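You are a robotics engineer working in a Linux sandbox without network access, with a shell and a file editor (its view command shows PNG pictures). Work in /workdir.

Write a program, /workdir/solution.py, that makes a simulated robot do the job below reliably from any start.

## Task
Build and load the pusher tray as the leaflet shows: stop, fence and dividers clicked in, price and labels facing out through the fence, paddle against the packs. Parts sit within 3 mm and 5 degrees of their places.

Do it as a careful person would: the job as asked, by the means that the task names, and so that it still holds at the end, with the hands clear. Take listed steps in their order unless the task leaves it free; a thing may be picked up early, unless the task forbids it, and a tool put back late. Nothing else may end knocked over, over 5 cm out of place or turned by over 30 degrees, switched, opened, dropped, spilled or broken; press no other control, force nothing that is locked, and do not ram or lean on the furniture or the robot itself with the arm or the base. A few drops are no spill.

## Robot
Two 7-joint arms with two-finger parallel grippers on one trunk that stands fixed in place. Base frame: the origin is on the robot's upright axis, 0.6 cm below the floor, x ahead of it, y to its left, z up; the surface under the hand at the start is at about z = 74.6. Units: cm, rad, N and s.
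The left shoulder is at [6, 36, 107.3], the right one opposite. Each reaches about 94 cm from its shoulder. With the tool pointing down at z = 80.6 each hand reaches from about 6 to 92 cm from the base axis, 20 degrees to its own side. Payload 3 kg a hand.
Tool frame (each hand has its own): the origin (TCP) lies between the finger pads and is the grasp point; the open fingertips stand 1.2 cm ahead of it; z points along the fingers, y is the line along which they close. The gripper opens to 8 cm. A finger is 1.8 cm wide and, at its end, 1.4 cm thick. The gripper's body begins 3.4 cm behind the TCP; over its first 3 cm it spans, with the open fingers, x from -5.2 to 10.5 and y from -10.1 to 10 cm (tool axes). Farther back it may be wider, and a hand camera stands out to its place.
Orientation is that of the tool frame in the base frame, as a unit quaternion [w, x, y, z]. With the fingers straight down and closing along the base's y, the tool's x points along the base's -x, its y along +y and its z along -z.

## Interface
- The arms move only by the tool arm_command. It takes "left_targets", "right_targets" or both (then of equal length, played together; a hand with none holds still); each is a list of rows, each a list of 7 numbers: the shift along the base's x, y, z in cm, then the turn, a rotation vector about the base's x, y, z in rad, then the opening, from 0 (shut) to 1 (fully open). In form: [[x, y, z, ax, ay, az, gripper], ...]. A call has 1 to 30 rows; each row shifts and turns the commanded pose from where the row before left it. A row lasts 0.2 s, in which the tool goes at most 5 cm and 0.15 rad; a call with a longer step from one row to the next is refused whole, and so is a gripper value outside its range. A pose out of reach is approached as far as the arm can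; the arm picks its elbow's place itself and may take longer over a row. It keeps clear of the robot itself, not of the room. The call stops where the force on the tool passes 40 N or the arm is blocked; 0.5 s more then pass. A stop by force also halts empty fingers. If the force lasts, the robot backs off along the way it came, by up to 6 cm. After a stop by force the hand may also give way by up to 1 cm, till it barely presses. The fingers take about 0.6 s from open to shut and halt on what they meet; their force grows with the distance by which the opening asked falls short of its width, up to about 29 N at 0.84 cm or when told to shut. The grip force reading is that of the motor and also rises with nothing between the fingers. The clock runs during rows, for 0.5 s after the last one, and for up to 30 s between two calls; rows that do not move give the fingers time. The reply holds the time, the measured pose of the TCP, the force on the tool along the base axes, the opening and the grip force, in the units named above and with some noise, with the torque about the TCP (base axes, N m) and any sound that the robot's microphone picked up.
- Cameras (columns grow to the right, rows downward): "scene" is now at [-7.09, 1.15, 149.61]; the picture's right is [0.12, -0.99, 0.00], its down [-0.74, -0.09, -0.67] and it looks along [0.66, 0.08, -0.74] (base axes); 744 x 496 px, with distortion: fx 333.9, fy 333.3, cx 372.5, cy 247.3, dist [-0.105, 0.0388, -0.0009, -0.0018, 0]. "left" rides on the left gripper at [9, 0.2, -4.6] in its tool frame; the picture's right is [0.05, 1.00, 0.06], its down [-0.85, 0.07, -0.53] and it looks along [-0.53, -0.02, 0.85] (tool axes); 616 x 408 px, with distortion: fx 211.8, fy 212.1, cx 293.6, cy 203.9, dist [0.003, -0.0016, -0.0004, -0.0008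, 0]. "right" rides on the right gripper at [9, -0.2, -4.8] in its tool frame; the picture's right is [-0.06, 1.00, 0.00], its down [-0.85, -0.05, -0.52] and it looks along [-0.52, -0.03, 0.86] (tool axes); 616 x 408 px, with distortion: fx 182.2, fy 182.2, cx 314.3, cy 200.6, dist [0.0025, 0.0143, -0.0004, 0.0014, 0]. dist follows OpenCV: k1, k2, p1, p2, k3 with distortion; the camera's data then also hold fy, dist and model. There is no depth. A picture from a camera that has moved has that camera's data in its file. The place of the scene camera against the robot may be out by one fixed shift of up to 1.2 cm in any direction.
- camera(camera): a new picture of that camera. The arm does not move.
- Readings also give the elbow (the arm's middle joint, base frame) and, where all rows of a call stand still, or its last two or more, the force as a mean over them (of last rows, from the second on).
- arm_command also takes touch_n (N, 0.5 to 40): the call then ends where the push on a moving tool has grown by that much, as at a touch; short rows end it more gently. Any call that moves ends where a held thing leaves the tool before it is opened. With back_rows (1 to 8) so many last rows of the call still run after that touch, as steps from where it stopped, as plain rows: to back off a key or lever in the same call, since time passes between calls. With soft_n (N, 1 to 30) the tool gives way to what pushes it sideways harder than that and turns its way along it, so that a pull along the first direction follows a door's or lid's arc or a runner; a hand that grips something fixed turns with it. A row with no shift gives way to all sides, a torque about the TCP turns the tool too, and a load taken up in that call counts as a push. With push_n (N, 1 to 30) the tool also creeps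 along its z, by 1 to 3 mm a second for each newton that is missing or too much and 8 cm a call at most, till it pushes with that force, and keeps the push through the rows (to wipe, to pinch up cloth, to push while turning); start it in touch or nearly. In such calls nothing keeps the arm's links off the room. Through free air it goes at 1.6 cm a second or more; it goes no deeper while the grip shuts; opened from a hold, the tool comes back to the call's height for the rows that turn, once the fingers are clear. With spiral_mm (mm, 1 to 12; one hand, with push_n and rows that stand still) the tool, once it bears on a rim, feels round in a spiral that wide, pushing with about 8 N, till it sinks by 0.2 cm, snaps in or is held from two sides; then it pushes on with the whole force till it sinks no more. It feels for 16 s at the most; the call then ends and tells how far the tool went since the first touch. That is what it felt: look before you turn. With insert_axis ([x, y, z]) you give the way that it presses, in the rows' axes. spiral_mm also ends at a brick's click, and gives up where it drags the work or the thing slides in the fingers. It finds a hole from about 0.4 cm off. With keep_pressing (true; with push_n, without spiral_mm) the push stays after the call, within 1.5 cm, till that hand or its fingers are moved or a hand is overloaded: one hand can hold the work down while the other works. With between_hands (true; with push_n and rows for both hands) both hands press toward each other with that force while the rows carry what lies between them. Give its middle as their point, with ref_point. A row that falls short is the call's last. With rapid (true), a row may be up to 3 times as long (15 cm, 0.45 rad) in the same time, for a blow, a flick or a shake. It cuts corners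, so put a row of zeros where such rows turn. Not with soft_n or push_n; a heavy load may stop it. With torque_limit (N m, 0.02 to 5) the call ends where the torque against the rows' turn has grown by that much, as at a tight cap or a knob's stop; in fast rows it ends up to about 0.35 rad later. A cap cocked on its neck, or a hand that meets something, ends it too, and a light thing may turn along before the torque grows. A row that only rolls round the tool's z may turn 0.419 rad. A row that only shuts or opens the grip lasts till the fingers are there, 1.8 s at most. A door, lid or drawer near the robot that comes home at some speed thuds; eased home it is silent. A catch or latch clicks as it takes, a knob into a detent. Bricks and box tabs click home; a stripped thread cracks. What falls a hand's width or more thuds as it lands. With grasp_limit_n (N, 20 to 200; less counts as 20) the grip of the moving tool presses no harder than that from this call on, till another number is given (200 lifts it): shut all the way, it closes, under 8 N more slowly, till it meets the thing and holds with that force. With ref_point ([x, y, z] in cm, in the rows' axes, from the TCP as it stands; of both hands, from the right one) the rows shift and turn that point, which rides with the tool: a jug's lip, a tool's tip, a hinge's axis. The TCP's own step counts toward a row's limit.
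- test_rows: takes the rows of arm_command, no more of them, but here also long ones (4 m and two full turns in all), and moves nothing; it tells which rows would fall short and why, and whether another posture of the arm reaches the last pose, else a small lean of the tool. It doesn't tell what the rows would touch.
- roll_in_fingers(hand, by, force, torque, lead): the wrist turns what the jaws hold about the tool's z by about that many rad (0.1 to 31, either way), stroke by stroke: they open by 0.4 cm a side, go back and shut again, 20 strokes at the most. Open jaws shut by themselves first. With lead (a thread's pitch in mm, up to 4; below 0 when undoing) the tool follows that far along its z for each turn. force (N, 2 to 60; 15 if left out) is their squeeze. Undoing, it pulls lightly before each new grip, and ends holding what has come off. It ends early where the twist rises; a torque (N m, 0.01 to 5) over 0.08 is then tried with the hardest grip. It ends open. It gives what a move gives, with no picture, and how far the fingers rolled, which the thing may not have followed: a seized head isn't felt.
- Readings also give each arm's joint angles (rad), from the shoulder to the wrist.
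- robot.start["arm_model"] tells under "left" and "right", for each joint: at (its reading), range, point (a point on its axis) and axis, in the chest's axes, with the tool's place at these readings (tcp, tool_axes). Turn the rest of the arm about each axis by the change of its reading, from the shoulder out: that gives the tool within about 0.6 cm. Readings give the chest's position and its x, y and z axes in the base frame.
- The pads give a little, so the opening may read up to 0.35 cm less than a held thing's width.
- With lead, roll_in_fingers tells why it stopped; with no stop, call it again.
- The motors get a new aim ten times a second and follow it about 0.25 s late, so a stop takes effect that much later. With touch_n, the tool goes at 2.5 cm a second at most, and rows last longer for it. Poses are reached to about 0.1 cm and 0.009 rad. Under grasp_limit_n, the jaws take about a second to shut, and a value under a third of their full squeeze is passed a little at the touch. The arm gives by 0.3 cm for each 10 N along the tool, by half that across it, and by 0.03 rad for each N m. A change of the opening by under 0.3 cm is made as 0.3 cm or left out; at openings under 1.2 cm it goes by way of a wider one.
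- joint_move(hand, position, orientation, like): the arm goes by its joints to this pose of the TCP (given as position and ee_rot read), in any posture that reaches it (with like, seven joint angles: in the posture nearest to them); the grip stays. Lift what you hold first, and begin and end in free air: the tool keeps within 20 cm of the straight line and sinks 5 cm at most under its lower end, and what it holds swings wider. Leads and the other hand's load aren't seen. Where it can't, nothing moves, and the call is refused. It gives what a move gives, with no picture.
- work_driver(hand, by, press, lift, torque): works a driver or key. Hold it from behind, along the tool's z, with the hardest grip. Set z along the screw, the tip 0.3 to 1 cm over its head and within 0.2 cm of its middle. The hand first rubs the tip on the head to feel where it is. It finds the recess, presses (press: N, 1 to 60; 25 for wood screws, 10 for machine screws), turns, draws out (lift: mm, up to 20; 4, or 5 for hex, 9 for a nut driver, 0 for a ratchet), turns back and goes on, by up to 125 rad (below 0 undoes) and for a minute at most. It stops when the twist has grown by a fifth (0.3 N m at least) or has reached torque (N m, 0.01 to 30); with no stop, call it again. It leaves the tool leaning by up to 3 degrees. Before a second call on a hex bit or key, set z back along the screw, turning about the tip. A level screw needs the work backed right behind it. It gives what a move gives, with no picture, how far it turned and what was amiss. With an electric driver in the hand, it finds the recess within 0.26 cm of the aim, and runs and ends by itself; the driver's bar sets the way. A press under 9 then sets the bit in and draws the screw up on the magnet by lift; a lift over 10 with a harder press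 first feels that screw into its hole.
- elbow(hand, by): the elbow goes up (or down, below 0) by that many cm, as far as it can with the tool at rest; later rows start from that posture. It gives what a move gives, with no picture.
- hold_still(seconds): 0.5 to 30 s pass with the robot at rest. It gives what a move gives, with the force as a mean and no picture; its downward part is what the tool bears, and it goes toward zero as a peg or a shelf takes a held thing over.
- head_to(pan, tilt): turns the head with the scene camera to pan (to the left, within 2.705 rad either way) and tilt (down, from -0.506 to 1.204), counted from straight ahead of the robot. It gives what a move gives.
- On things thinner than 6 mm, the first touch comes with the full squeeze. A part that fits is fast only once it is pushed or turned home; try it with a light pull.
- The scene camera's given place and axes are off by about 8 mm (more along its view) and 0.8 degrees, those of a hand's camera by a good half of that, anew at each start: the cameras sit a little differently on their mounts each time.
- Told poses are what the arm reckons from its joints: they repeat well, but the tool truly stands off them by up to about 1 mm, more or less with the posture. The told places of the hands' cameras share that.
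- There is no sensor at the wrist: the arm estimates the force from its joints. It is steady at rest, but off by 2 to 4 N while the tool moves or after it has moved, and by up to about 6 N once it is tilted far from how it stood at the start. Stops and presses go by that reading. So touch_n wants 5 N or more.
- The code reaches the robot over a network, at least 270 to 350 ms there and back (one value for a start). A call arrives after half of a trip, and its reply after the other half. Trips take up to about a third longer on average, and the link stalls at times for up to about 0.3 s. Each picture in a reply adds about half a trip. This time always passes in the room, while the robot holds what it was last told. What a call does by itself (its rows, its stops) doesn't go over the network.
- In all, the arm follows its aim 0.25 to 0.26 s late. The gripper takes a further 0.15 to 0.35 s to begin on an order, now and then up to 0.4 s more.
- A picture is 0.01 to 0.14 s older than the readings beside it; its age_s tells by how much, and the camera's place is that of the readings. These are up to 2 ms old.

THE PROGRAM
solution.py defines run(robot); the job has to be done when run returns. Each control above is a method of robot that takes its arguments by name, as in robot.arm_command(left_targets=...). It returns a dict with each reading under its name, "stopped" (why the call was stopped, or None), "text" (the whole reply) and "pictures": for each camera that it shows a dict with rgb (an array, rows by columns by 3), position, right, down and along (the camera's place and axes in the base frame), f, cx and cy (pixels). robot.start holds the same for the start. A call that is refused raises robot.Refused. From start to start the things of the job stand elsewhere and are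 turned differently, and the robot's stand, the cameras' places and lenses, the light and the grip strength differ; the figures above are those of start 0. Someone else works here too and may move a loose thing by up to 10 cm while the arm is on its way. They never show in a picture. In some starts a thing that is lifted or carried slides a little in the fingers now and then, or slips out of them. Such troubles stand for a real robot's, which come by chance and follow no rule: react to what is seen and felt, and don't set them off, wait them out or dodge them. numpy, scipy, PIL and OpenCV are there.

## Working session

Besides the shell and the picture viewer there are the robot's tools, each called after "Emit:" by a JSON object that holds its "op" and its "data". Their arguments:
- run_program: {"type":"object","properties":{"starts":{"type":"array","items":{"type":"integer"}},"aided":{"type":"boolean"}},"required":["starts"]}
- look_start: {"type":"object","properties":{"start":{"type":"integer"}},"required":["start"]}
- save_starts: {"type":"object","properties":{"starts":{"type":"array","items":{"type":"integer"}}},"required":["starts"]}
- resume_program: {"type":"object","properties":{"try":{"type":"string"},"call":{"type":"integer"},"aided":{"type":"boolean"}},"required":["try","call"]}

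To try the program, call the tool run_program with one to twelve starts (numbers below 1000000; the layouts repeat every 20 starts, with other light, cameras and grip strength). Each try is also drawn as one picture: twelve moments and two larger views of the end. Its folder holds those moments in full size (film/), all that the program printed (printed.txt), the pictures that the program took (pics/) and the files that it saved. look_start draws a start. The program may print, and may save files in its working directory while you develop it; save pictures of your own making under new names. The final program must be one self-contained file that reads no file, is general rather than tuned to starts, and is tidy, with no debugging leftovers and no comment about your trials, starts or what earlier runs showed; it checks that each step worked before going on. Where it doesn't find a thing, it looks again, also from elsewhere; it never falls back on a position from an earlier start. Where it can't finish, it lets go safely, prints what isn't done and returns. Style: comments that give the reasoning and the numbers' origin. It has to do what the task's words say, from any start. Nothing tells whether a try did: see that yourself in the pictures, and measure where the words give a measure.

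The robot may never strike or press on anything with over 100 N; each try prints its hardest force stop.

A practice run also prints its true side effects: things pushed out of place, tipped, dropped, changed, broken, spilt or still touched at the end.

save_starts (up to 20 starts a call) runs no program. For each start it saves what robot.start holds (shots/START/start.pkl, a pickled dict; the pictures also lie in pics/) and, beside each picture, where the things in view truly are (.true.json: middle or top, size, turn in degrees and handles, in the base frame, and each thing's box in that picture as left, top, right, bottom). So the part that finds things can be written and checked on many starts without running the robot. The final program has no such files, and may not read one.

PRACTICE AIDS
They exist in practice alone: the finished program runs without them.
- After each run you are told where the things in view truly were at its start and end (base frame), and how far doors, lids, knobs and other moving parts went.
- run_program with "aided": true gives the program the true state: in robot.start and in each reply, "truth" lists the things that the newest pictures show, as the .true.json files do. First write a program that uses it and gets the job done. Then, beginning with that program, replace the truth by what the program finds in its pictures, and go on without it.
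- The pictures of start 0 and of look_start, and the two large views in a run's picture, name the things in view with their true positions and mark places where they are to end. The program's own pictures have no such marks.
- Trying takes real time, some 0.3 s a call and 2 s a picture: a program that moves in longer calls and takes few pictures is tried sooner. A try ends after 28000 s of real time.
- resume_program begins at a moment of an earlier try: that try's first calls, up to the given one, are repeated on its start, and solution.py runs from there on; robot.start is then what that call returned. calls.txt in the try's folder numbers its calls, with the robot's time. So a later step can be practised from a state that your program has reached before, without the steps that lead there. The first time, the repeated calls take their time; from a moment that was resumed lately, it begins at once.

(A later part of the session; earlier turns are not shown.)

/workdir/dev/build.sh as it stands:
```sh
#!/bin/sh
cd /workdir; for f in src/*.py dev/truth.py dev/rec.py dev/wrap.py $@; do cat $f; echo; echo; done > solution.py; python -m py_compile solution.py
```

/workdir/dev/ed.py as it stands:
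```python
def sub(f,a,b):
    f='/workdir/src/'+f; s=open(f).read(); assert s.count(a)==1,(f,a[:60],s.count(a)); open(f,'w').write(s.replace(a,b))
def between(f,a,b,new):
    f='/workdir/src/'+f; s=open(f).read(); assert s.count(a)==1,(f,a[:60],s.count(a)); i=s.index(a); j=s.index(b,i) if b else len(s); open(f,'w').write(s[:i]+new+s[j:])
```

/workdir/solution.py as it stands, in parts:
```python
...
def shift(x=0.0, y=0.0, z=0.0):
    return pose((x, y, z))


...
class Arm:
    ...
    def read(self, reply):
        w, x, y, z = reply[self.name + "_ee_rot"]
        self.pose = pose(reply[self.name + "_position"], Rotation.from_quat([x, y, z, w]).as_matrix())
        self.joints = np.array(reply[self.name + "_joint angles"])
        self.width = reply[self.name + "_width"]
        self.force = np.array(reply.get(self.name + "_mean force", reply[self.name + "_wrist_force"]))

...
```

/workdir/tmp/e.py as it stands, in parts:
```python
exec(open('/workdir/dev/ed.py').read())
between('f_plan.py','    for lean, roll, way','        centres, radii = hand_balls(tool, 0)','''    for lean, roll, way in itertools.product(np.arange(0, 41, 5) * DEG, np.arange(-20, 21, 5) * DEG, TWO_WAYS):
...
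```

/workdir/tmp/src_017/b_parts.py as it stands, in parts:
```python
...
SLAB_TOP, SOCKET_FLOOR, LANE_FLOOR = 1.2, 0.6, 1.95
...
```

View /workdir/runs/017_start3/film.png

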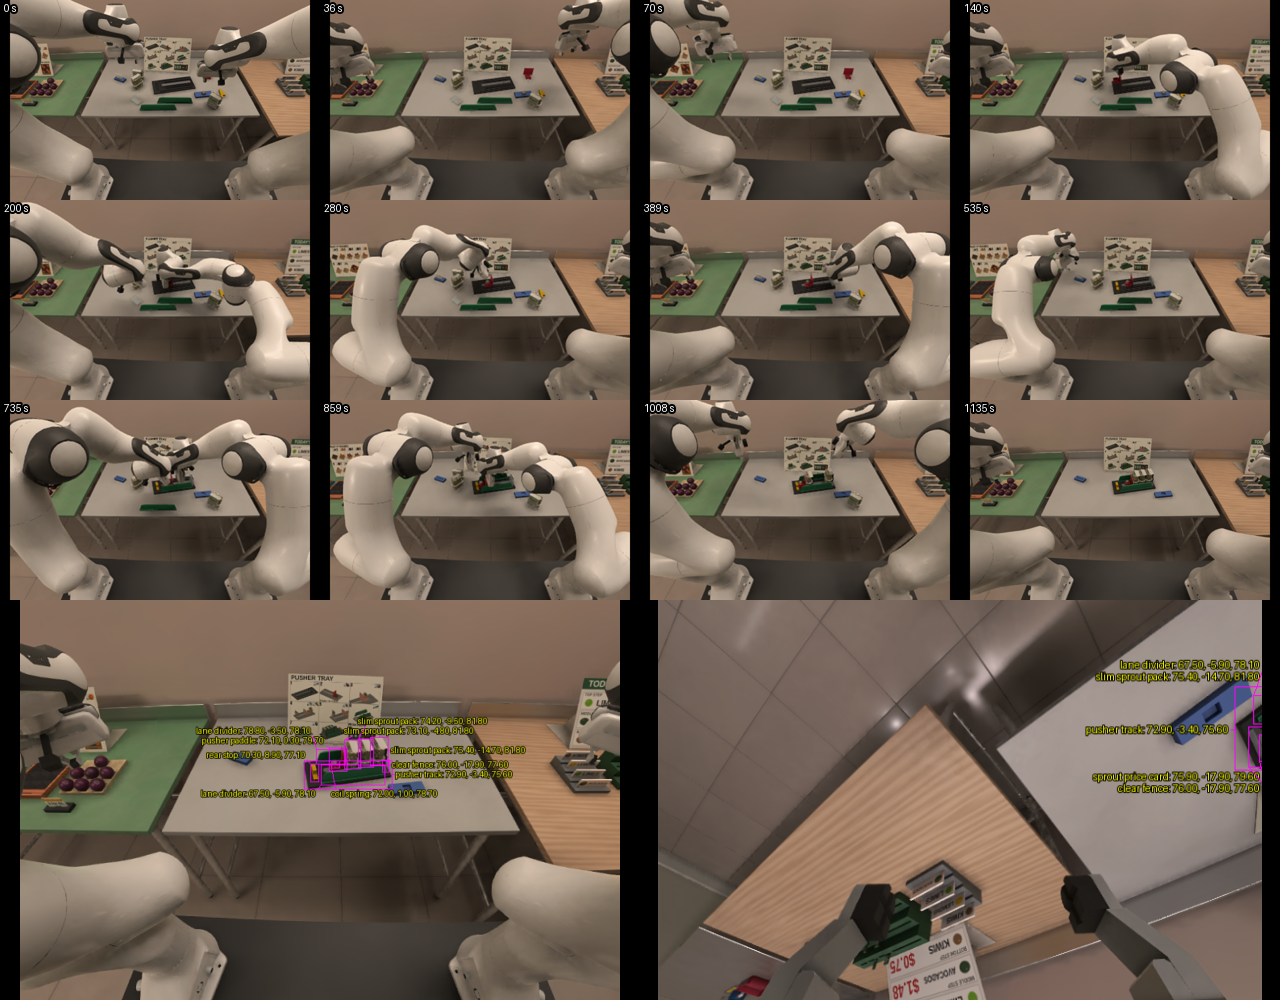

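```bash
cd /workdir && cat src/b_parts.py; sed -n '/STEP fit_paddle/,/STEP fit_card/p' runs/017_start18/notes.txt | grep -v confirm | cut -c1-110
```

```text
# ---------------------------------------------------------------------------------------------
# The kit. Sizes are those of a kit whose track is 30 cm long; all of its parts grow and shrink
# together, so one scale, measured on the track, fits them to the kit on the table. Each part's
# frame has z up as in the finished tray.
# ---------------------------------------------------------------------------------------------

ALL_ROUND = np.zeros(3)
ONE_WAY = [np.eye(4)]
TWO_WAYS = [np.eye(4), turn(np.pi * Z)]

# A patch, seen along the normal, has a higher tint (by about the contrast) than it would after the flip.
Mark = collections.namedtuple("Mark", "patch normal weights contrast flip")


class Kind:
    """A sort of thing.

    body: the solids that it fills. look: those whose edges show, if they differ.
    paint: how strongly it shows its colour, as (hull, shade, normal) in the order of drawing; a
    hull with a normal shows from that side only. plain: whether its whole outline is of that colour.
    blot: the radius over which its colour is averaged in a search.
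    ways: the turns that leave it as good as before.
    pinches: where the fingers can take it, as (point, closing axis, width, cost).
    mark: what tells it from itself turned round, where its outline does not.
    """

    def __init__(self, name, colour, body, look=None, paint=None, plain=True, blot=1.3, ways=ONE_WAY,
                 pinches=(), mark=None, spacing=0.3):
        self.name, self.colour, self.plain, self.blot = name, colour, plain, blot
        self.ways, self.pinches, self.mark = ways, pinches, mark
        self.paint = paint or [(np.array(hull), 1.0, ALL_ROUND) for hull in look or body]
        self.body = Shape(body, spacing)
        self.look = Shape(look, spacing) if look else self.body
        self.rests = list(self.ways_to_rest())

    def ways_to_rest(self):
        """Poses on a level top at z = 0: one for each face of the hull under the centre of mass."""
        solids = self.body.solids
        centre = np.average([s.corners.mean(axis=0) for s in solids], 0, [s.volume for s in solids])
        hull, found = Solid(self.body.corners), []
        for i in np.argsort(hull.normals[:, 2]):
            down, offset = hull.normals[i], hull.offsets[i]
            foot = centre - down * (down @ centre + offset)
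            slope = np.linalg.norm(np.cross(hull.normals, down), axis=1)
            steady = (hull.normals @ foot + hull.offsets < 1e-4 - 0.15 * slope).all()
            if steady and not any(carry(way, down) @ old > 0.99 for way in self.ways for old in found):
                found.append(down)
                along = unit(np.cross(Y if abs(down[1]) < 0.7 else Z, -down))
                yield shift(z=-offset) @ pose(axes=[along, np.cross(-down, along), -down])


def rail(z):
    """The rail's head, tapered at its rear end."""
    outline = [(-12.9, 1.1), (7.5, 1.1), (8.5, 0.7)]
    return np.array([(x, side * y, height) for x, y in outline for side in (-1, 1) for height in z])


def rounded(x, y, cut, z):
    """A box with its upright edges cut off."""
    return np.vstack([box(x, y - cut, z), box(x - cut, y, z)])


SLAB = box(14.98, 6.58, (0.2, 1.2))
TRACK = Kind("track", "dark",
             [box(15, 6.6, (0, 1.2)), box((-12.9, 6), 3.2, (1.2, 1.95)), rail((1.2, 1.95))],
             [SLAB, rail((1.65, 1.95))], [(SLAB, 1.0, ALL_ROUND), (rail((1.95,)), 0.1, Z)], blot=4.0)
PADDLE = Kind("paddle", "red",
              [box((-2.5, -2.1), 3.6, (1.0, 7.2)), box(2.5, 2, (0, 1.2)), box((-0.9, 2.5), 1.5, (1.2, 2.4))],
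              pinches=[((-2.3, 0, 6.7), X, 0.4, 0), ((-2.3, 2.6, 5.5), X, 0.4, 1), ((-2.3, -2.6, 5.5), X, 0.4, 1),
                       ((1.5, 0, 2.75), Y, 3.0, 0.5), ((1.5, 0, 1.6), Y, 4.0, 1)])
SPRING = Kind("spring", "red", [box(1.3, 1, 1.3)],
              [[(1.3 * np.cos(a), y, 1.3 * np.sin(a)) for a in np.arange(20) * 18 * DEG for y in (-1, 1)]],
              paint=[(box(0.6, (y, y), 0.6), 0.6, y * Y) for y in (-1, 1)], plain=False,
              ways=[way @ turn(k * 90 * DEG * Y) for way in TWO_WAYS for k in range(4)],
              pinches=[((0, 0, 1.35), Y, 2.0, 0), ((0, 0.7, 0), X, 2.6, 1), ((0, -0.7, 0), X, 2.6, 1)], spacing=0.2)
# Round the card's slot the fence has two walls, and looks twice as blue.
FENCE = Kind("fence", "clear", [box(0.6, 4, (0, 4.4))], ways=TWO_WAYS,
             paint=[(box(0.6, 4, (0, 4.4)), 0.4, ALL_ROUND), (box(0.15, 3.1, (1.4, 4.4)), 0.8, ALL_ROUND)],
             pinches=[((0, y, 3.2), X, 1.2, 0.1 * abs(y)) for y in (-1.5, 0, 1.5)]
             + [((x, y, 2.2), Z, 4.4, 0.02 * abs(y)) for x in (-1.1, 1.1) for y in (-3, -1.5, 0, 1.5, 3)],
             mark=Mark(lattice(0, 2.6, (3.35, 4.05)), X, (-1, 0, 1), 0.04, shift(z=4.4) @ turn(np.pi * Y)))
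STOP = Kind("stop", "yellow", [box(0.8, 4, (0, 1.4)), box(0.8, 1.6, (1.4, 3.4))],
            [box(0.76, 3.96, (0.04, 1.36)), box(0.76, 1.56, (1.36, 3.36))], ways=TWO_WAYS,
            pinches=[((x, 0, 3.1), Y, 3.2, 0) for x in (-0.9, 0, 0.9)] + [((0, 0, 2.8), X, 1.6, 0)])
# The side with the price has a green band along its top; the back is blank.
CARD = Kind("price card", "green", [box(3, 0.1, (0, 5.4))], plain=False,
            paint=[(box(2.9, (-0.1, -0.1), (3.9, 5.3)), 0.6, -Y)], pinches=[((0, 0, 4.7), Y, 0.2, 0)],
            mark=Mark(lattice(2.6, 0, (4.15, 5.15)), -Y, (-1, 1, 0), 0.12, turn(np.pi * Z)))
DIVIDER = Kind("divider", "green",
               [box(11.5, 0.6, (0, 0.8)), box(8.6, 0.3, (4.5, 5.4)),
                np.vstack([box(11, 0.2, (0.8, 1)), box(10, 0.2, (1, 4.6)), box(9.2, 0.2, (1, 5.3))])],
               ways=TWO_WAYS, spacing=0.4, pinches=[((x, 0, 5.1), Y, 0.6, 0.2 * abs(x)) for x in (-6, -3, 0, 3, 6)]
               + [((x, y, 2.7), Z, 5.4, 0.1 * abs(x)) for x in (-7.5, -5, 5, 7.5) for y in (-1.1, 1.1)])
# A pack is a tub of leaves with a flange. Its label hangs from a white flap on the lid.
TUB = rounded(3.5, 1.65, 0.5, (0, 9.4))
FLAP, LABEL = box((-3.65, 2.9), (-2.4, 0.15), (9.45, 9.5)), box((-3.65, 2.9), (-2.35, -2.3), (1.4, 9.45))
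PACK = Kind("pack", "leaves", [box(4.25, 2.3, (0, 9.5))], [TUB, FLAP, LABEL], plain=False,
            paint=[(TUB, 0.7, ALL_ROUND), (TUB[TUB[:, 2] > 0], 0.6, Z), (LABEL, 0.15, -Y),
                   (box((-2.8, 2.1), (-2.35, -2.35), (5.6, 7.7)), 0.8, -Y), (FLAP, 0.0, Z)],
            pinches=[((0, 0, 9.2), Y, 4.6, 0)] + [((x, 0, z), Y, 4.6, 3) for x in (-3.1, 3.1) for z in (0.9, 8.6)],
            mark=Mark(lattice(2.4, (-1.6, -0.6), (9.5, 9.5)), Z, (0, 0, 1), 0.45, turn(np.pi * Z)))
SPRING_HOLDER = Kind("spring holder", "blue", [box(6, 2.2, (0, 1.6))], ways=TWO_WAYS)
CARD_HOLDER = Kind("card holder", "blue", [box(4.5, 2, (0, 1.6))],
                   pinches=[((x, 0, 1.7), Y, 4.0, 0) for x in (-4, -3, 3, 4)])
# The leaflet leans back by 30 degrees from the middle of its lower edge. Its nine drawings are
# given as (y, z, half width, half height, darkness).
LEANING = turn(30 * DEG * Y)
PAGE = carry(LEANING, box((0, 0.2), 20.6, (0.1, 31.2)))
DRAWINGS = [(12.7, 22.7, 4.5, 1.7, 1.0), (0.5, 22.7, 3.9, 1.6, 0.5), (-13.5, 21, 4.9, 1.6, 0.45),
            (13, 13, 3.9, 1.6, 0.45), (-1.9, 12.7, 3.5, 1.6, 0.45), (-12.7, 13.8, 3.2, 2.4, 0.7),
            (13.8, 4.8, 2.5, 1.9, 0.8), (-0.3, 5.1, 4.9, 2.5, 1.0), (-14, 4.9, 6.1, 2.5, 0.9)]
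LEAFLET = Kind("leaflet", "print", [np.vstack([PAGE * 1.03 - 0.5 * X, box((0, 19.5), 21.4, (0, 0.3))])], [PAGE],
               [(PAGE, 0.0, -X)] + [(carry(LEANING, box(0, width, height) + (0, y, z)), shade, -X)
                                    for y, z, width, height, shade in DRAWINGS],
               plain=False, blot=7.0, spacing=1.0)


SPRING_IN_HOLDER, CARD_IN_HOLDER = shift(z=2.0), shift(z=0.4)

# Where the leaflet puts each part, in the track's frame: x runs from the fence to the rear.
FACING_OUT = turn(-90 * DEG * Z)
SLAB_TOP, SOCKET_FLOOR, LANE_FLOOR = 1.2, 0.6, 1.95
PADDLE_ENTRY = shift(11.7, 0, SLAB_TOP)     # 0.7 behind the rail's end
PADDLE_BACK = shift(8.3, 0, SLAB_TOP)       # 0.2 before the stop, which leaves room for fingers between the packs
PADDLE_SEAT = shift(3.42, 0, SLAB_TOP)      # 0.13 ahead of the drawing, which leaves air between it and the packs
SPRING_IN_PADDLE = shift(0.85, 0, 2.5)
FENCE_SEAT, STOP_SEAT = shift(-13.8, 0, SOCKET_FLOOR), shift(11.8, 0, SOCKET_FLOOR)
CARD_SEAT = FENCE_SEAT @ shift(z=1.4) @ FACING_OUT
DIVIDER_SEATS = [shift(-1.2, y, SOCKET_FLOOR) for y in (5.4, -5.4)]
PACK_SEATS = [shift(x, 0, LANE_FLOOR) @ FACING_OUT for x in (-10.8, -6.05, -1.35)]
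PACK_PITCH, PACK_TO_PADDLE = 4.6, 4.8       # between their middles when they touch
# Where fingertips push the paddle. They push low down, or it would tilt and jam: on its cup; on its plate,
# just so high that the hand passes over the dividers; and on its spring, just above the stop.
ON_CUP, ON_PLATE, ON_SPRING = (2.5, 0, 1.4), (-2.5, 0, 2.2), (2.0, 0, 3.1)
# How far the spring goes into the paddle, the card into the fence, and a pack past the paddle's top.
CUP_DEPTH, SLOT_DEPTH, LANE_DEPTH = 1.2, 3.0, 6.5


class Thing:
    """One thing on the table, in a hand or in the tray."""

    def __init__(self, kind, scale, at):
        self.kind, self.pose = kind, at
        self.base = None        # the thing that it sits in, if it is not on the bare table
        self.resize(scale)

    def resize(self, scale):
        self.scale = scale
        self.body, self.look = self.kind.body.scaled(scale), self.kind.look.scaled(scale)

    def moved(self, at):
        other = copy.copy(self)
        other.pose = at
        return other

    def sized(self, T):
        """A pose given for the nominal kit, for this kit."""
        return pose(T[:3, 3] * self.scale, T[:3, :3])

    def resting(self, rest, spot, angle):
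        """Its pose in one of its ways to rest, turned by that angle, with its middle over the spot."""
        rest = self.sized(rest)
        return pose(spot) @ turn(angle * Z) @ pose(carry(rest, self.body.middle) * [-1, -1, 0]) @ rest

    @property
    def middle(self):
        return carry(self.pose, self.body.middle)

    @property
    def carrier(self):
        """The thing on the table in which this one sits, or else itself."""
        return self.base.carrier if self.base else self

    def gap(self, points):
        return self.body.gap(carry(inverse(self.pose), points))

    def off(self, place):
        """How far the thing's middle is from where it would be at that place, and by what angle."""
        angle = min(apart(self.pose, place @ way)[1] for way in self.kind.ways)
        return np.linalg.norm(self.middle - carry(place, self.body.middle)), angle
  47    88 STEP fit_paddle               46.59
  47    88 plan     paddle        0.38 -1.00 1.00 0.00
  54   133 grip     paddle        0.00 0.34 0.40 0.05 0.00 0.07
  62   149 load     paddle        sup 0.69 moved 0.04 0.3 err(0.08 -0.14 -0.11|0 t0) 0.69 0.81
  67   159 lower    paddle        0.00 0.05 0.02 -0.05
  70   164 reach    paddle        10.15
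  70   164 plan     pack          11.64 -1.00 1.00 0.00
  78   186 grip     pack          0.00 4.59 4.61 -0.03 -0.02 0.02
  84   199 refused                66.17 -19.32 95.75
  87   205 load     pack          sup 0.61 moved 0.02 0.7 err(-0.02 -0.15 -0.06|1 t0) 0.61 0.00
  91   214 down     pack          0.03
 108   248 pushed   paddle        2.50 5.74 -0.10 -0.30 -1.70
 111   252 pushed   paddle        4.00 1.74 2.20 -1.90 -2.00
 114   256 pushed   paddle        1.44 0.41 1.60 0.10 -3.00
 117   259 pushed   paddle        0.41 -0.05 0.90 -1.10 -1.90
 123   269 check    paddle        1.00 0.20 0.00
 123   269 STEP fit_spring               52.90
 123   269 plan     spring        7.63 -1.00 1.00 1.00
 123   269 plan     pack          12.03 -1.00 1.00 0.00
 130   288 grip     pack          0.00 4.59 4.61 -0.01 0.02 0.02
 137   302 load     pack          sup 0.60 moved 0.04 0.4 err(-0.11 0.02 -0.07|1 t0) 0.60 0.00
 141   310 down     pack          0.03
 144   314 plan     spring        1.63 -1.00 1.00 0.00
 154   336 grip     spring        0.00 1.92 2.01 0.04 -0.07 0.00
 163   352 load     spring        sup 0.53 moved 0.11 0.2 err(0.02 -0.08 -0.01|0 t90) 0.53 0.90
 172   368 lower    spring        0.00 0.04 -0.00 0.21
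 177   372 check    spring        1.00 0.08 0.00
 177   372 STEP click_in               57.78
 177   372 plan     fence         19.37 -1.00 0.00 0.00
 188   399 grip     fence         0.00 4.34 4.41 0.00 0.01 0.01
 197   417 load     fence         sup 0.60 moved 0.07 0.6 err(-0.03 -0.14 -0.19|120 t89) 0.60 0.00
 201   426 down     fence         -0.06
 206   436 plan     fence         10.74 -1.00 1.00 1.00
 206   436 plan     pack          0.21 -1.00 1.00 0.00
 213   455 grip     pack          0.00 4.59 4.61 0.03 -0.03 -0.00
 219   467 load     pack          sup 0.70 moved 0.13 0.4 err(0.06 -0.09 -0.10|1 t0) 0.70 0.00
 224   478 down     pack          -0.04
 227   482 plan     fence         4.74 -1.00 1.00 0.00
 239   510 grip     fence         0.00 1.21 1.20 -0.01 -0.02 -0.07
 242   514 refused                73.56 -24.40 90.57
 249   533 load     fence         sup 0.61 moved 0.06 0.5 err(0.02 -0.10 -0.07|1 t0) 0.61 0.84
 258   548 lower    fence         0.00 0.01 -0.02 0.17
 261   552 reach    fence         0.18
 268   569 touch                  0.07 0.04 0.16
 273   574 pressed  fence         1.00 -9.20 -1.10 20.20 -0.01 0.02 -0.13
 275   577 STEP click_in               73.87
 275   577 plan     stop          10.21 1.00 0.00 0.00
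 285   600 grip     stop          0.00 3.13 3.21 0.09 -0.00 0.05
 292   611 load     stop          sup 0.70 moved 0.10 0.6 err(-0.07 0.09 -0.04|23 t90) 0.70 0.00
 296   620 down     stop          0.00
 299   625 plan     stop          3.90 1.00 1.00 0.00
 310   650 grip     stop          0.00 3.13 3.21 0.03 0.02 0.04
 318   665 load     stop          sup 0.73 moved 0.03 0.9 err(-0.02 -0.09 -0.06|1 t0) 0.73 0.80
 327   680 lower    stop          0.00 0.03 -0.00 0.16
 330   684 reach    stop          1.65
 337   700 touch                  -0.02 -0.02 0.34
 343   707 pressed  stop          1.00 -7.00 2.50 18.70 0.01 0.00 -0.13
 345   710 STEP fit_card               77.08
```

```bash
cd /workdir && for s in 3 18; do grep -E 'confirm  (paddle|track)|pushed|check    paddle' runs/017_start$s/notes.txt | tail -12 | cut -c1-110; done; cat src/g_eyes.py
```

```text
 611  1116 confirm  track         sup 0.92 moved 0.00 0.0 err(0.04 0.02 0.11|0 t0) 0.93 0.00
 611  1116 confirm  track         sup 0.92 moved 0.00 0.0 err(0.04 0.02 0.11|0 t0) 0.93 0.00
 611  1116 confirm  paddle        sup 0.73 moved 0.04 0.0 err(0.08 -0.09 0.05|0 t0) 0.79 0.00
 611  1116 pushed   paddle        0.10 0.01 -1.90 1.00 0.70
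 616  1122 confirm  track         sup 0.92 moved 0.01 0.0 err(0.04 0.03 0.11|0 t0) 0.94 0.00
 616  1122 confirm  paddle        sup 0.78 moved 0.03 0.1 err(0.06 -0.07 0.05|0 t0) 0.85 0.00
 616  1122 check    paddle        1.00 0.07 0.02
 618  1122 confirm  track         sup 0.91 moved 0.01 0.0 err(0.05 0.03 0.11|0 t0) 0.94 0.00
 618  1122 confirm  paddle        sup 0.78 moved 0.01 0.0 err(0.07 -0.07 0.04|0 t0) 0.84 0.00
 620     0 confirm  track         sup 0.92 moved 0.01 0.0 err(0.04 0.03 0.11|0 t0) 0.94 0.00
 622     0 confirm  track         sup 0.92 moved 0.00 0.0 err(0.04 0.03 0.11|0 t0) 0.94 0.00
 624     0 confirm  track         sup 0.91 moved 0.00 0.0 err(0.04 0.03 0.11|0 t0) 0.94 0.00
 715  1367 confirm  track         sup 0.88 moved 0.02 0.0 err(0.07 0.01 -0.08|0 t0) 0.90 0.00
 715  1367 confirm  track         sup 0.88 moved 0.00 0.0 err(0.06 0.01 -0.08|1 t0) 0.90 0.00
 715  1367 confirm  paddle        sup 0.67 moved 0.05 0.1 err(0.06 -0.20 -0.11|0 t0) 0.76 0.00
 715  1367 pushed   paddle        0.42 -0.06 1.10 0.20 -0.70
 720  1372 confirm  track         sup 0.86 moved 0.01 0.0 err(0.06 0.02 -0.08|0 t0) 0.90 0.00
 720  1372 confirm  paddle        sup 0.71 moved 0.10 0.1 err(0.07 -0.10 -0.11|0 t0) 0.80 0.00
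 720  1372 check    paddle        1.00 0.08 0.00
 722  1372 confirm  track         sup 0.86 moved 0.00 0.0 err(0.05 0.02 -0.08|0 t0) 0.90 0.00
 722  1372 confirm  paddle        sup 0.71 moved 0.01 0.1 err(0.07 -0.09 -0.11|0 t0) 0.81 0.00
 724     0 confirm  track         sup 0.86 moved 0.00 0.0 err(0.05 0.02 -0.08|0 t0) 0.90 0.00
 726     0 confirm  track         sup 0.86 moved 0.00 0.0 err(0.05 0.02 -0.08|0 t0) 0.90 0.00
 728     0 confirm  track         sup 0.86 moved 0.00 0.0 err(0.05 0.02 -0.08|0 t0) 0.90 0.00
# ---------------------------------------------------------------------------------------------
# Looking: where to hold the cameras, and keeping the room's things up to date
# ---------------------------------------------------------------------------------------------

FOUND = 0.5         # the least merit of a thing that is really there
SUPPORTED = 0.4     # the least edge support of a thing that is where it was expected
ROUGHLY = spread((2, 2, 0), (0, 0, 0.2), 0.07)
FROM_AFAR = 12, 8, 5, 3, 2, 2       # reaches for a fit that may begin a centimetre or so off
TRACK_FREEDOM = spread((0.3, 0.3, 0.01), (0.0003, 0.0003, 0.03))
# How much a part can shift and turn where it sits, along its own axes.
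PLAY = {PADDLE: ((0.5, 0.05, 0.02), (0.002, 0.002, 0.01)), SPRING: (0.1, 0.01),
        CARD: ((0.1, 0.05, 0.005), (0.02, 0.005, 0.01)), PACK: ((0.3, 0.3, 0.03), (0.005, 0.005, 0.05))}


class Eyes:
    def __init__(self, robot, room):
        self.robot, self.room = robot, room
        pictures = robot.start["pictures"]
        self.cameras = {name: Camera(name, picture) for name, picture in pictures.items()}
        self.mounts = {arm: inverse(arm.pose) @ told_pose(pictures[arm.name]) for arm in room.arms}

    def picture(self, arm=None):
        """A view from that arm's camera, or from the scene camera."""
        name = arm.name if arm else "scene"
        picture = self.robot.camera(camera=name)["pictures"][name]
        balls = [a.balls(a.pose, a.joints, a.width) for a in self.room.arms]
        return View(self.cameras[name], picture, [(centres[0], radii) for centres, radii in balls],
                    self.area(self.room.footing.mean(axis=0) - 4 * X, 23, 42, 2).reshape(-1, 3))

    def area(self, middle, half_x, half_y, step=0.6):
        return grid((*middle[:2], self.room.table), half_x, half_y, step)

    def look(self, arm, points, bearings, elevation, distance):
        """A view of the points, as nearly as can be along one of the bearings, that steep and from that far."""
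        room, points = self.room, np.reshape(points, (-1, 3))
        bearing, steep, extra, nod = np.reshape(np.meshgrid(
            bearings[0] + np.arange(0, 360, 18) * DEG, np.arange(elevation % 12 + 18, 90, 12) * DEG,
            (0, 6, 13, 22), (0, 20 * DEG)), (4, -1))
        level = np.c_[np.cos(bearing), np.sin(bearing), 0 * bearing]
        sight, along = [level * np.cos(a)[:, None] - np.outer(np.sin(a), Z) for a in (steep, steep + nod)]
        eyes = np.tile(np.eye(4), (len(level), 1, 1))
        eyes[:, :3] = np.stack([np.cross(Z, level), np.cross(along, np.cross(Z, level)), along,
                                points.mean(axis=0) - sight * (distance + extra)[:, None]], axis=2)
        tools = eyes @ inverse(self.mounts[arm])
        joints, strain = arm.postures(tools)
        off_bearing = np.arccos(np.cos(np.subtract.outer(bearing, bearings)).max(axis=1))
        costs = 2 * strain + off_bearing / (25 * DEG) + abs(steep / DEG - elevation) / 14 + extra / 8 + nod
        for T in arm.shunned:
            costs += 3 * (np.linalg.norm((tools - T)[:, :3, 3], axis=1) < 6)
        choices = []
        for number in np.argsort(costs):
            if np.isinf(costs[number]) or len(choices) > 5 and costs[number] > sorted(choices)[5][0]:
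                break
            if room.passing_gaps(arm, tools[[number]], joints[[number]])[0] > 2.5:
                hidden = self.hidden(points, eyes[number], arm.balls(tools[number], joints[number], OPEN), arm)
                choices.append((costs[number] + 8 * hidden.mean(), number))
        if not arm.load:
            arm.opening = OPEN
        for _, number in sorted(choices)[:6]:
            if room.travel(arm, tools[number]):
                return self.picture(arm)
        return None

    def hidden(self, points, eye, own_balls, arm):
        """Which points a camera at that pose would not see for the arms or the things."""
        other, place = self.room.other(arm), eye[:3, 3]
        rays, far = unit(points - place), np.linalg.norm(points - place, axis=1)
        hidden = np.zeros(len(points), bool)
        for centres, radii in (own_balls, other.balls(other.pose, other.joints, other.width)):
            ahead = rays @ (centres[0] - place).T
            across = ((centres[0] - place) ** 2).sum(axis=1) - ahead ** 2
            hidden |= ((across < radii ** 2) & (ahead > 2.5) & (ahead < far[:, None])).any(axis=1)
        for thing in self.room.things:
            if thing.gap(points).min() > 0.05:      # not the one that is being looked at
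                back = inverse(thing.pose)
                hidden |= thing.body.hides(carry(back, place), carry(back, points), 0)
        return hidden

    def sweep(self, arm, sights):
        """Views for rows of (point, bearing outward from the shoulder's, elevation, distance), in degrees."""
        self.room.park(self.room.other(arm))
        views = []
        for point, bearing, elevation, distance in sights:
            out = point - arm.shoulder
            views.append(self.look(arm, point, [np.arctan2(out[1], out[0]) + bearing * DEG * arm.side], elevation, distance))
        return [view for view in views if view]

    def nearer_arm(self, point):
        return min(self.room.arms, key=lambda arm: np.linalg.norm(point - arm.shoulder))

    def views_of_table(self, round_):
        """Four views by each hand, of the table before the track and beside it; other ones in each round."""
        middle, views = self.room.track.middle, []
        for arm in self.room.arms:
            views += self.sweep(arm, [(middle + (x, y * arm.side, 2), bearing - 35 * round_, elevation, 36 + 4 * round_)
                                      for x, y, bearing, elevation in
                                      ((-17, 6, 20, 78), (14, 30, 0, 65), (0, 32, 50, 60), (-12, 30, 0, 75))])
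        return views

    # The first look round

    def find_track_and_leaflet(self):
        """Both are large enough for the scene camera, which tells the hands where they may go."""
        room = self.room
        for head in (None, (0, 0.95), (0.35, 0.85), (-0.35, 0.85)):
            if head:
                self.robot.head_to(pan=head[0], tilt=head[1])
            scene = [self.picture()]
            found = find(Thing(TRACK, 1, np.eye(4)), TRACK.rests[:1], self.area(60 * X, 32, 45, 1), scene, [], ROUGHLY)
            if found and found[0].merit > 0.7 * FOUND:
                room.things = found[:1]
                room.footing = box((-28, 45), 45, (0,)) + room.track.pose[:3, 3]
                if self.find_leaflet(room.track.middle + box((26,), (-15, 0, 15), (0,)), scene):
                    return
        raise Trouble("the track and the leaflet behind it are not to be seen")

    def find_leaflet(self, spots, views):
        """Seek the leaflet, which has a size of its own, near these spots. Tells whether it was found."""
        room, track = self.room, self.room.things[:1]
        pages = [page.moved(T) for page in [Thing(LEAFLET, scale, np.eye(4)) for scale in (0.97, 1.02, 1.07)]
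                 for spot in spots for T in guesses(page, ONE_WAY, (*spot[:2], room.table), views, track, 1)]
        found = ranked(measure(page, views, track, ROUGHLY, FROM_AFAR) for page in pages)
        # Its three columns of drawings are much alike, so a match may be one column off.
        found += [measure(page.moved(page.pose @ shift(y=y * page.scale)), views, track, ROUGHLY, FROM_AFAR)
                  for page in found[:2] for y in (-13, 0, 13)]
        found = [page for page in ranked(found) if page.merit > FOUND and not room.clashes(page, track)]
        note("search", found[0] if found else None, found[0] if found else None)  # DEV
        room.things[1:] = found[:1] or room.things[1:]
        return bool(found)

    def calibrate(self, round_):
        """Views from all sides give the track's pose and size, the table's height and how the cameras sit."""
        room, close = self.room, []
        track, leaflet = room.things[0], room.things[1:]
        for arm in room.arms:
            close += self.sweep(arm, [(track.middle, bearing + 15 * round_, elevation, distance) for bearing, elevation,
                                      distance in ((-55, 60, 29), (0, 45, 34), (10, 80, 25), (75, 58, 29))])
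        views = close + self.views_of_table(0)
        cameras = [self.cameras[arm.name] for arm in room.arms]
        freedom = spread((3, 3, 1.5), (0.001, 0.001, 0.1), 0.07)
        for guess in find(track, TRACK.rests[:1], self.area(track.middle, 14, 14, 1), close, [], ROUGHLY)[:1] + [track]:
            guess = guess.moved(guess.pose)
            fit({guess: freedom}, close, leaflet, (24, 16, 10, 6, 4), cameras)
            # Only the rail tells the track's front from its rear.
            guess = ranked(measure(guess.moved(guess.pose @ way), close, []) for way in TWO_WAYS)[0]
            fit({guess: freedom}, close, leaflet, (4, 3, 2), cameras)
            # Only views from farther off tell a small track from cameras that sit farther back.
            fit({guess: freedom}, views, leaflet, (7, 5, 4, 3, 3, 2, 2, 2), cameras)
            note("calibrate", track, guess, guess.scale)  # DEV
            if guess.support > 0.6 and len(close) > 5:
                track.resize(guess.scale)
                track.pose = pose(guess.pose[:3, 3]) @ turn(np.arctan2(guess.pose[1, 0], guess.pose[0, 0]) * Z)
                room.table = room.footing[:, 2] = track.pose[2, 3]
                return views
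            for owner in [*cameras, *views]:
                owner.error = np.eye(4)
        raise Trouble("the track could not be measured")

    def find_parts(self, views):
        """Find the loose parts, the plainest first, so that each is out of the way of the next search."""
        room = self.room
        missing = [Thing(kind, room.track.scale, np.eye(4)) for kind in
                   (DIVIDER, DIVIDER, PADDLE, STOP, SPRING_HOLDER, CARD_HOLDER, PACK, PACK, PACK, FENCE)]
        for round_ in range(3):
            views = self.views_of_table(round_) if round_ else views
            found = []
            for thing in missing:
                if self.search(thing, self.area(room.track.middle, 34, 56), views):
                    room.things.append(thing)
                    found.append(thing)
            for thing in found:     # once more, now that it is known what hides what
                self.search(thing, self.area(thing.middle, 1.2, 1.2), views)
                missing.remove(thing)
            if not missing:
                break
        for kind, holder_kind, seat in ((SPRING, SPRING_HOLDER, SPRING_IN_HOLDER), (CARD, CARD_HOLDER, CARD_IN_HOLDER)):
            for holder in room.of_kind(holder_kind):
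                room.things.append(Thing(kind, holder.scale, holder.pose @ holder.sized(seat)))
                room.things[-1].base = holder
        if missing:
            raise Trouble("not found: " + ", ".join(thing.kind.name for thing in missing))
        room.footing = np.vstack([carry(thing.pose, thing.body.corners) for thing in room.things])
        room.footing[:, 2], room.unseen = room.table, 0

    # Looking again

    def search(self, thing, area, views, fallen=False):
        """Seek a thing in an area of the table. Tells whether it was found.

        Mostly it lies on its usual face; else on another; and if it fell, maybe on or against other things.
        """
        room, rests = self.room, thing.kind.rests
        usual = rests[int(thing.kind in (FENCE, STOP))]
        others = room.besides(thing)
        found = find(thing, [usual], area, views, others)
        if thing.kind is not TRACK and (fallen or not found or found[0].merit < 0.6):
            for rest in rests:
                for candidate in find(thing, [rest], area, views, others) if rest is not usual else ():
                    candidate.merit -= 0 if fallen else 0.1
                    found.append(candidate)
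        for candidate in ranked(found)[:6] if fallen else ():
            found.append(measure(tumbled(candidate, views, others), views, others, ANYHOW))
            found[-1].merit -= 0.03     # the freer fit is always a little better
        for candidate in found:     # what fell may have gone into a socket, which the shapes leave out
            candidate.merit -= room.clashes(candidate, others) * (0.08 if fallen else 1)
        best = next(iter(ranked(found)), None)
        note("search", thing, best)  # DEV
        if not best or best.merit < FOUND:
            return False
        thing.base = None
        room.move(thing, best.pose)
        return True

    def confirm(self, thing, views):
        """Whether the views show the thing about where it was; if so, its pose is brought up to date."""
        if not views or thing.base and not self.confirm(thing.base, views):
            return False
        if thing.kind is TRACK:
            freedom = TRACK_FREEDOM
        elif thing.base:
            freedom = spread(*PLAY.get(thing.kind, (0.1, 0.01)), frame=thing.pose)
        else:
            freedom = ON_TABLE
        seen = measure(thing, views, self.room.things, freedom, (6, 4, 3, 2) if thing.base else (10, 6, 4, 3, 2))
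        if thing.kind is TRACK and seen.support < 0.76:     # its long edges also fit if it has slid along itself
            slid = ranked(measure(seen.moved(seen.pose @ shift(x)), views, self.room.besides(thing))
                          for x in np.arange(-9, 9.1, 1.5))[0]
            seen = slid if slid.merit > seen.merit + 0.04 and apart(slid.pose, seen.pose)[0] > 0.3 else seen
        note("confirm", thing, seen, seen.merit, facing(seen, views, self.room.besides(thing)))  # DEV
        if seen.support < SUPPORTED:
            return False
        self.room.move(thing, seen.pose)
        return True

    def strayed(self, view):
        """The loose things that this view should show well, and does not."""
        room = self.room
        for thing in room.things:
            if not thing.base and thing.kind not in (LEAFLET, TRACK, SPRING, CARD) and not room.holder(thing):
                others, points = room.besides(thing), carry(thing.pose, thing.look.points[::4])
                clear = sample(view.uncovered(others), view.project(points)).mean()
                if clear > 0.8 and unit(view.eye - thing.middle)[2] > 0.45:
                    if agreement(thing, [view], others) < 0.25:
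                        note("STRAYED", thing, None, agreement(thing, [view], others))  # DEV
                        yield thing

    def locate(self, thing):
        """Find a thing that is not where it was: first from close above that place, then on the whole table."""
        around = np.r_[thing.middle[:2], self.room.table + 2]
        for round_ in range(4):
            if round_ < 2:
                views = self.sweep(self.nearer_arm(around), [(around, bearing + 40 * round_, elevation, 30)
                                                             for bearing, elevation in ((-50, 58), (0, 85), (50, 58))])
                area = self.area(around, 18, 18)
            else:
                views, area = self.views_of_table(round_ - 2), self.area(self.room.track.middle, 34, 56)
            if not views:
                continue
            if thing.base:
                near, carrier = best_views(thing.middle, views), thing.carrier
                if (self.confirm(carrier, near) or self.search(carrier, area, views)) and self.confirm(thing, near):
                    return
            if self.search(thing, area, views, fallen=True):
                return
        raise Trouble(f"the {thing.kind.name} is nowhere to be seen")

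    def find_lost(self):
        while self.room.lost:
            self.locate(self.room.lost[-1])
            self.room.lost.pop()

    def read_card(self, card):
        """Look at one of the card's faces, to see which is the printed one. Tells whether the card is there."""
        arm = self.nearer_arm(card.middle)
        self.room.park(self.room.other(arm))
        bearings = np.arctan2(card.pose[1, 1], card.pose[0, 1]) + np.array([0, np.pi])
        for _ in range(3):
            view = self.look(arm, carry(card.pose, card.look.points[::6]), bearings, 40, 18)
            if not view or not self.confirm(card, [view]):
                return False
            if facing(card, [view], self.room.besides(card)) > 0.2:
                break
            arm.shunned.append(arm.pose)
        return True

    def views_at_hand(self, arm, thing):
        """The hand's own camera sees a flat part edge on; the other hand looks at its face."""
        bearings = np.arctan2(arm.pose[1, 1], arm.pose[0, 1]) + np.array([25, -25, 155, -155]) * DEG
        points = carry(thing.pose, thing.look.points[::max(1, len(thing.look.points) // 30)])
        return [view for view in (self.look(self.room.other(arm), points, bearings, 35, 22), self.picture(arm)) if view]

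    def views_of_load(self, arm):
        views = self.views_at_hand(arm, arm.load)
        arm.check_load()
        return views

    def measure_load(self, arm, views, with_track):
        """See how the load sits in the fingers, in which it may have slid. Tells whether it was seen.

        The track is measured in the same views, so that errors of the cameras' poses cancel.
        """
        room, load = self.room, arm.load
        others = [t for t in room.things if t not in (load, room.track)]
        turning = load.kind is not SPRING       # it is round, so that its turn neither shows nor matters

        def fitted(start, give, reaches):
            slip = spread((0.6 * give, 0.05, 0.6 * give), (0.015, 0.12 * give * turning, 0.015), frame=arm.pose)
            slip[:3, 3:6] = np.cross(slip[3:6, 3:6].T, (start - arm.pose)[:3, 3]).T     # it turns about the pads
            pair = load.moved(start), room.track.moved(room.track.pose)
            fit(dict(zip(pair, (slip, TRACK_FREEDOM)[:1 + with_track])), views, others, reaches)
            return pair

        seen, track = fitted(load.pose, 0.25, (6, 4, 3, 2, 2))
        first = seen  # DEV
        if seen.support < 0.72:
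            turned = [arm.pose @ turn(angle * turning * Y) @ arm.hold for angle in np.arange(-15, 16) * 6 * DEG]
            offsets = lattice(3, 0, 3) @ arm.pose[:3, :3].T
            number, offset = np.unravel_index(match(load, turned, offsets, views, others).argmax(), (31, len(offsets)))
            starts = [load.pose, pose(offsets[offset]) @ turned[number], turned[13], turned[17],
                      up(-0.7, load.pose), up(-1.5, load.pose)]
            slid = max((fitted(T, 1, FROM_AFAR) for T in starts), key=lambda pair: pair[0].support)
            if slid[0].support > max(seen.support + 0.05, 0.5):
                seen, track = slid
        note("load", load, seen, first.support, track.support if with_track else 0)  # DEV
        if seen.support < SUPPORTED or with_track and track.support < SUPPORTED:
            return False
        if load.kind is CARD and facing(seen, views, others) < -0.2:
            seen.pose = seen.pose @ CARD.mark.flip
        arm.hold = inverse(arm.pose) @ seen.pose
        room.move(load, seen.pose)
        room.move(room.track, track.pose)
        return True
```

```bash
cd /workdir && python - <<'E'
exec(open('dev/ed.py').read())
sub('src/b_parts.py','PADDLE_SEAT = shift(3.42, 0, SLAB_TOP)      # 0.13 ahead','PADDLE_SEAT = shift(3.35, 0, SLAB_TOP)      # 0.2 ahead')
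sub('src/b_parts.py','(-10.8, -6.05, -1.35)','(-10.85, -6.05, -1.35)')
E
sh dev/build.sh; grep -n 'PADDLE_SEAT =\|PACK_SEATS =' solution.py
```

```text
276:PADDLE_SEAT = shift(3.42, 0, SLAB_TOP)      # 0.13 ahead of the drawing, which leaves air between it and the packs
281:PACK_SEATS = [shift(x, 0, LANE_FLOOR) @ FACING_OUT for x in (-10.8, -6.05, -1.35)]Traceback (most recent call last):
  File "<stdin>", line 2, in <module>
  File "<string>", line 2, in sub
FileNotFoundError: [Errno 2] No such file or directory: '/workdir/src/src/b_parts.py'
```

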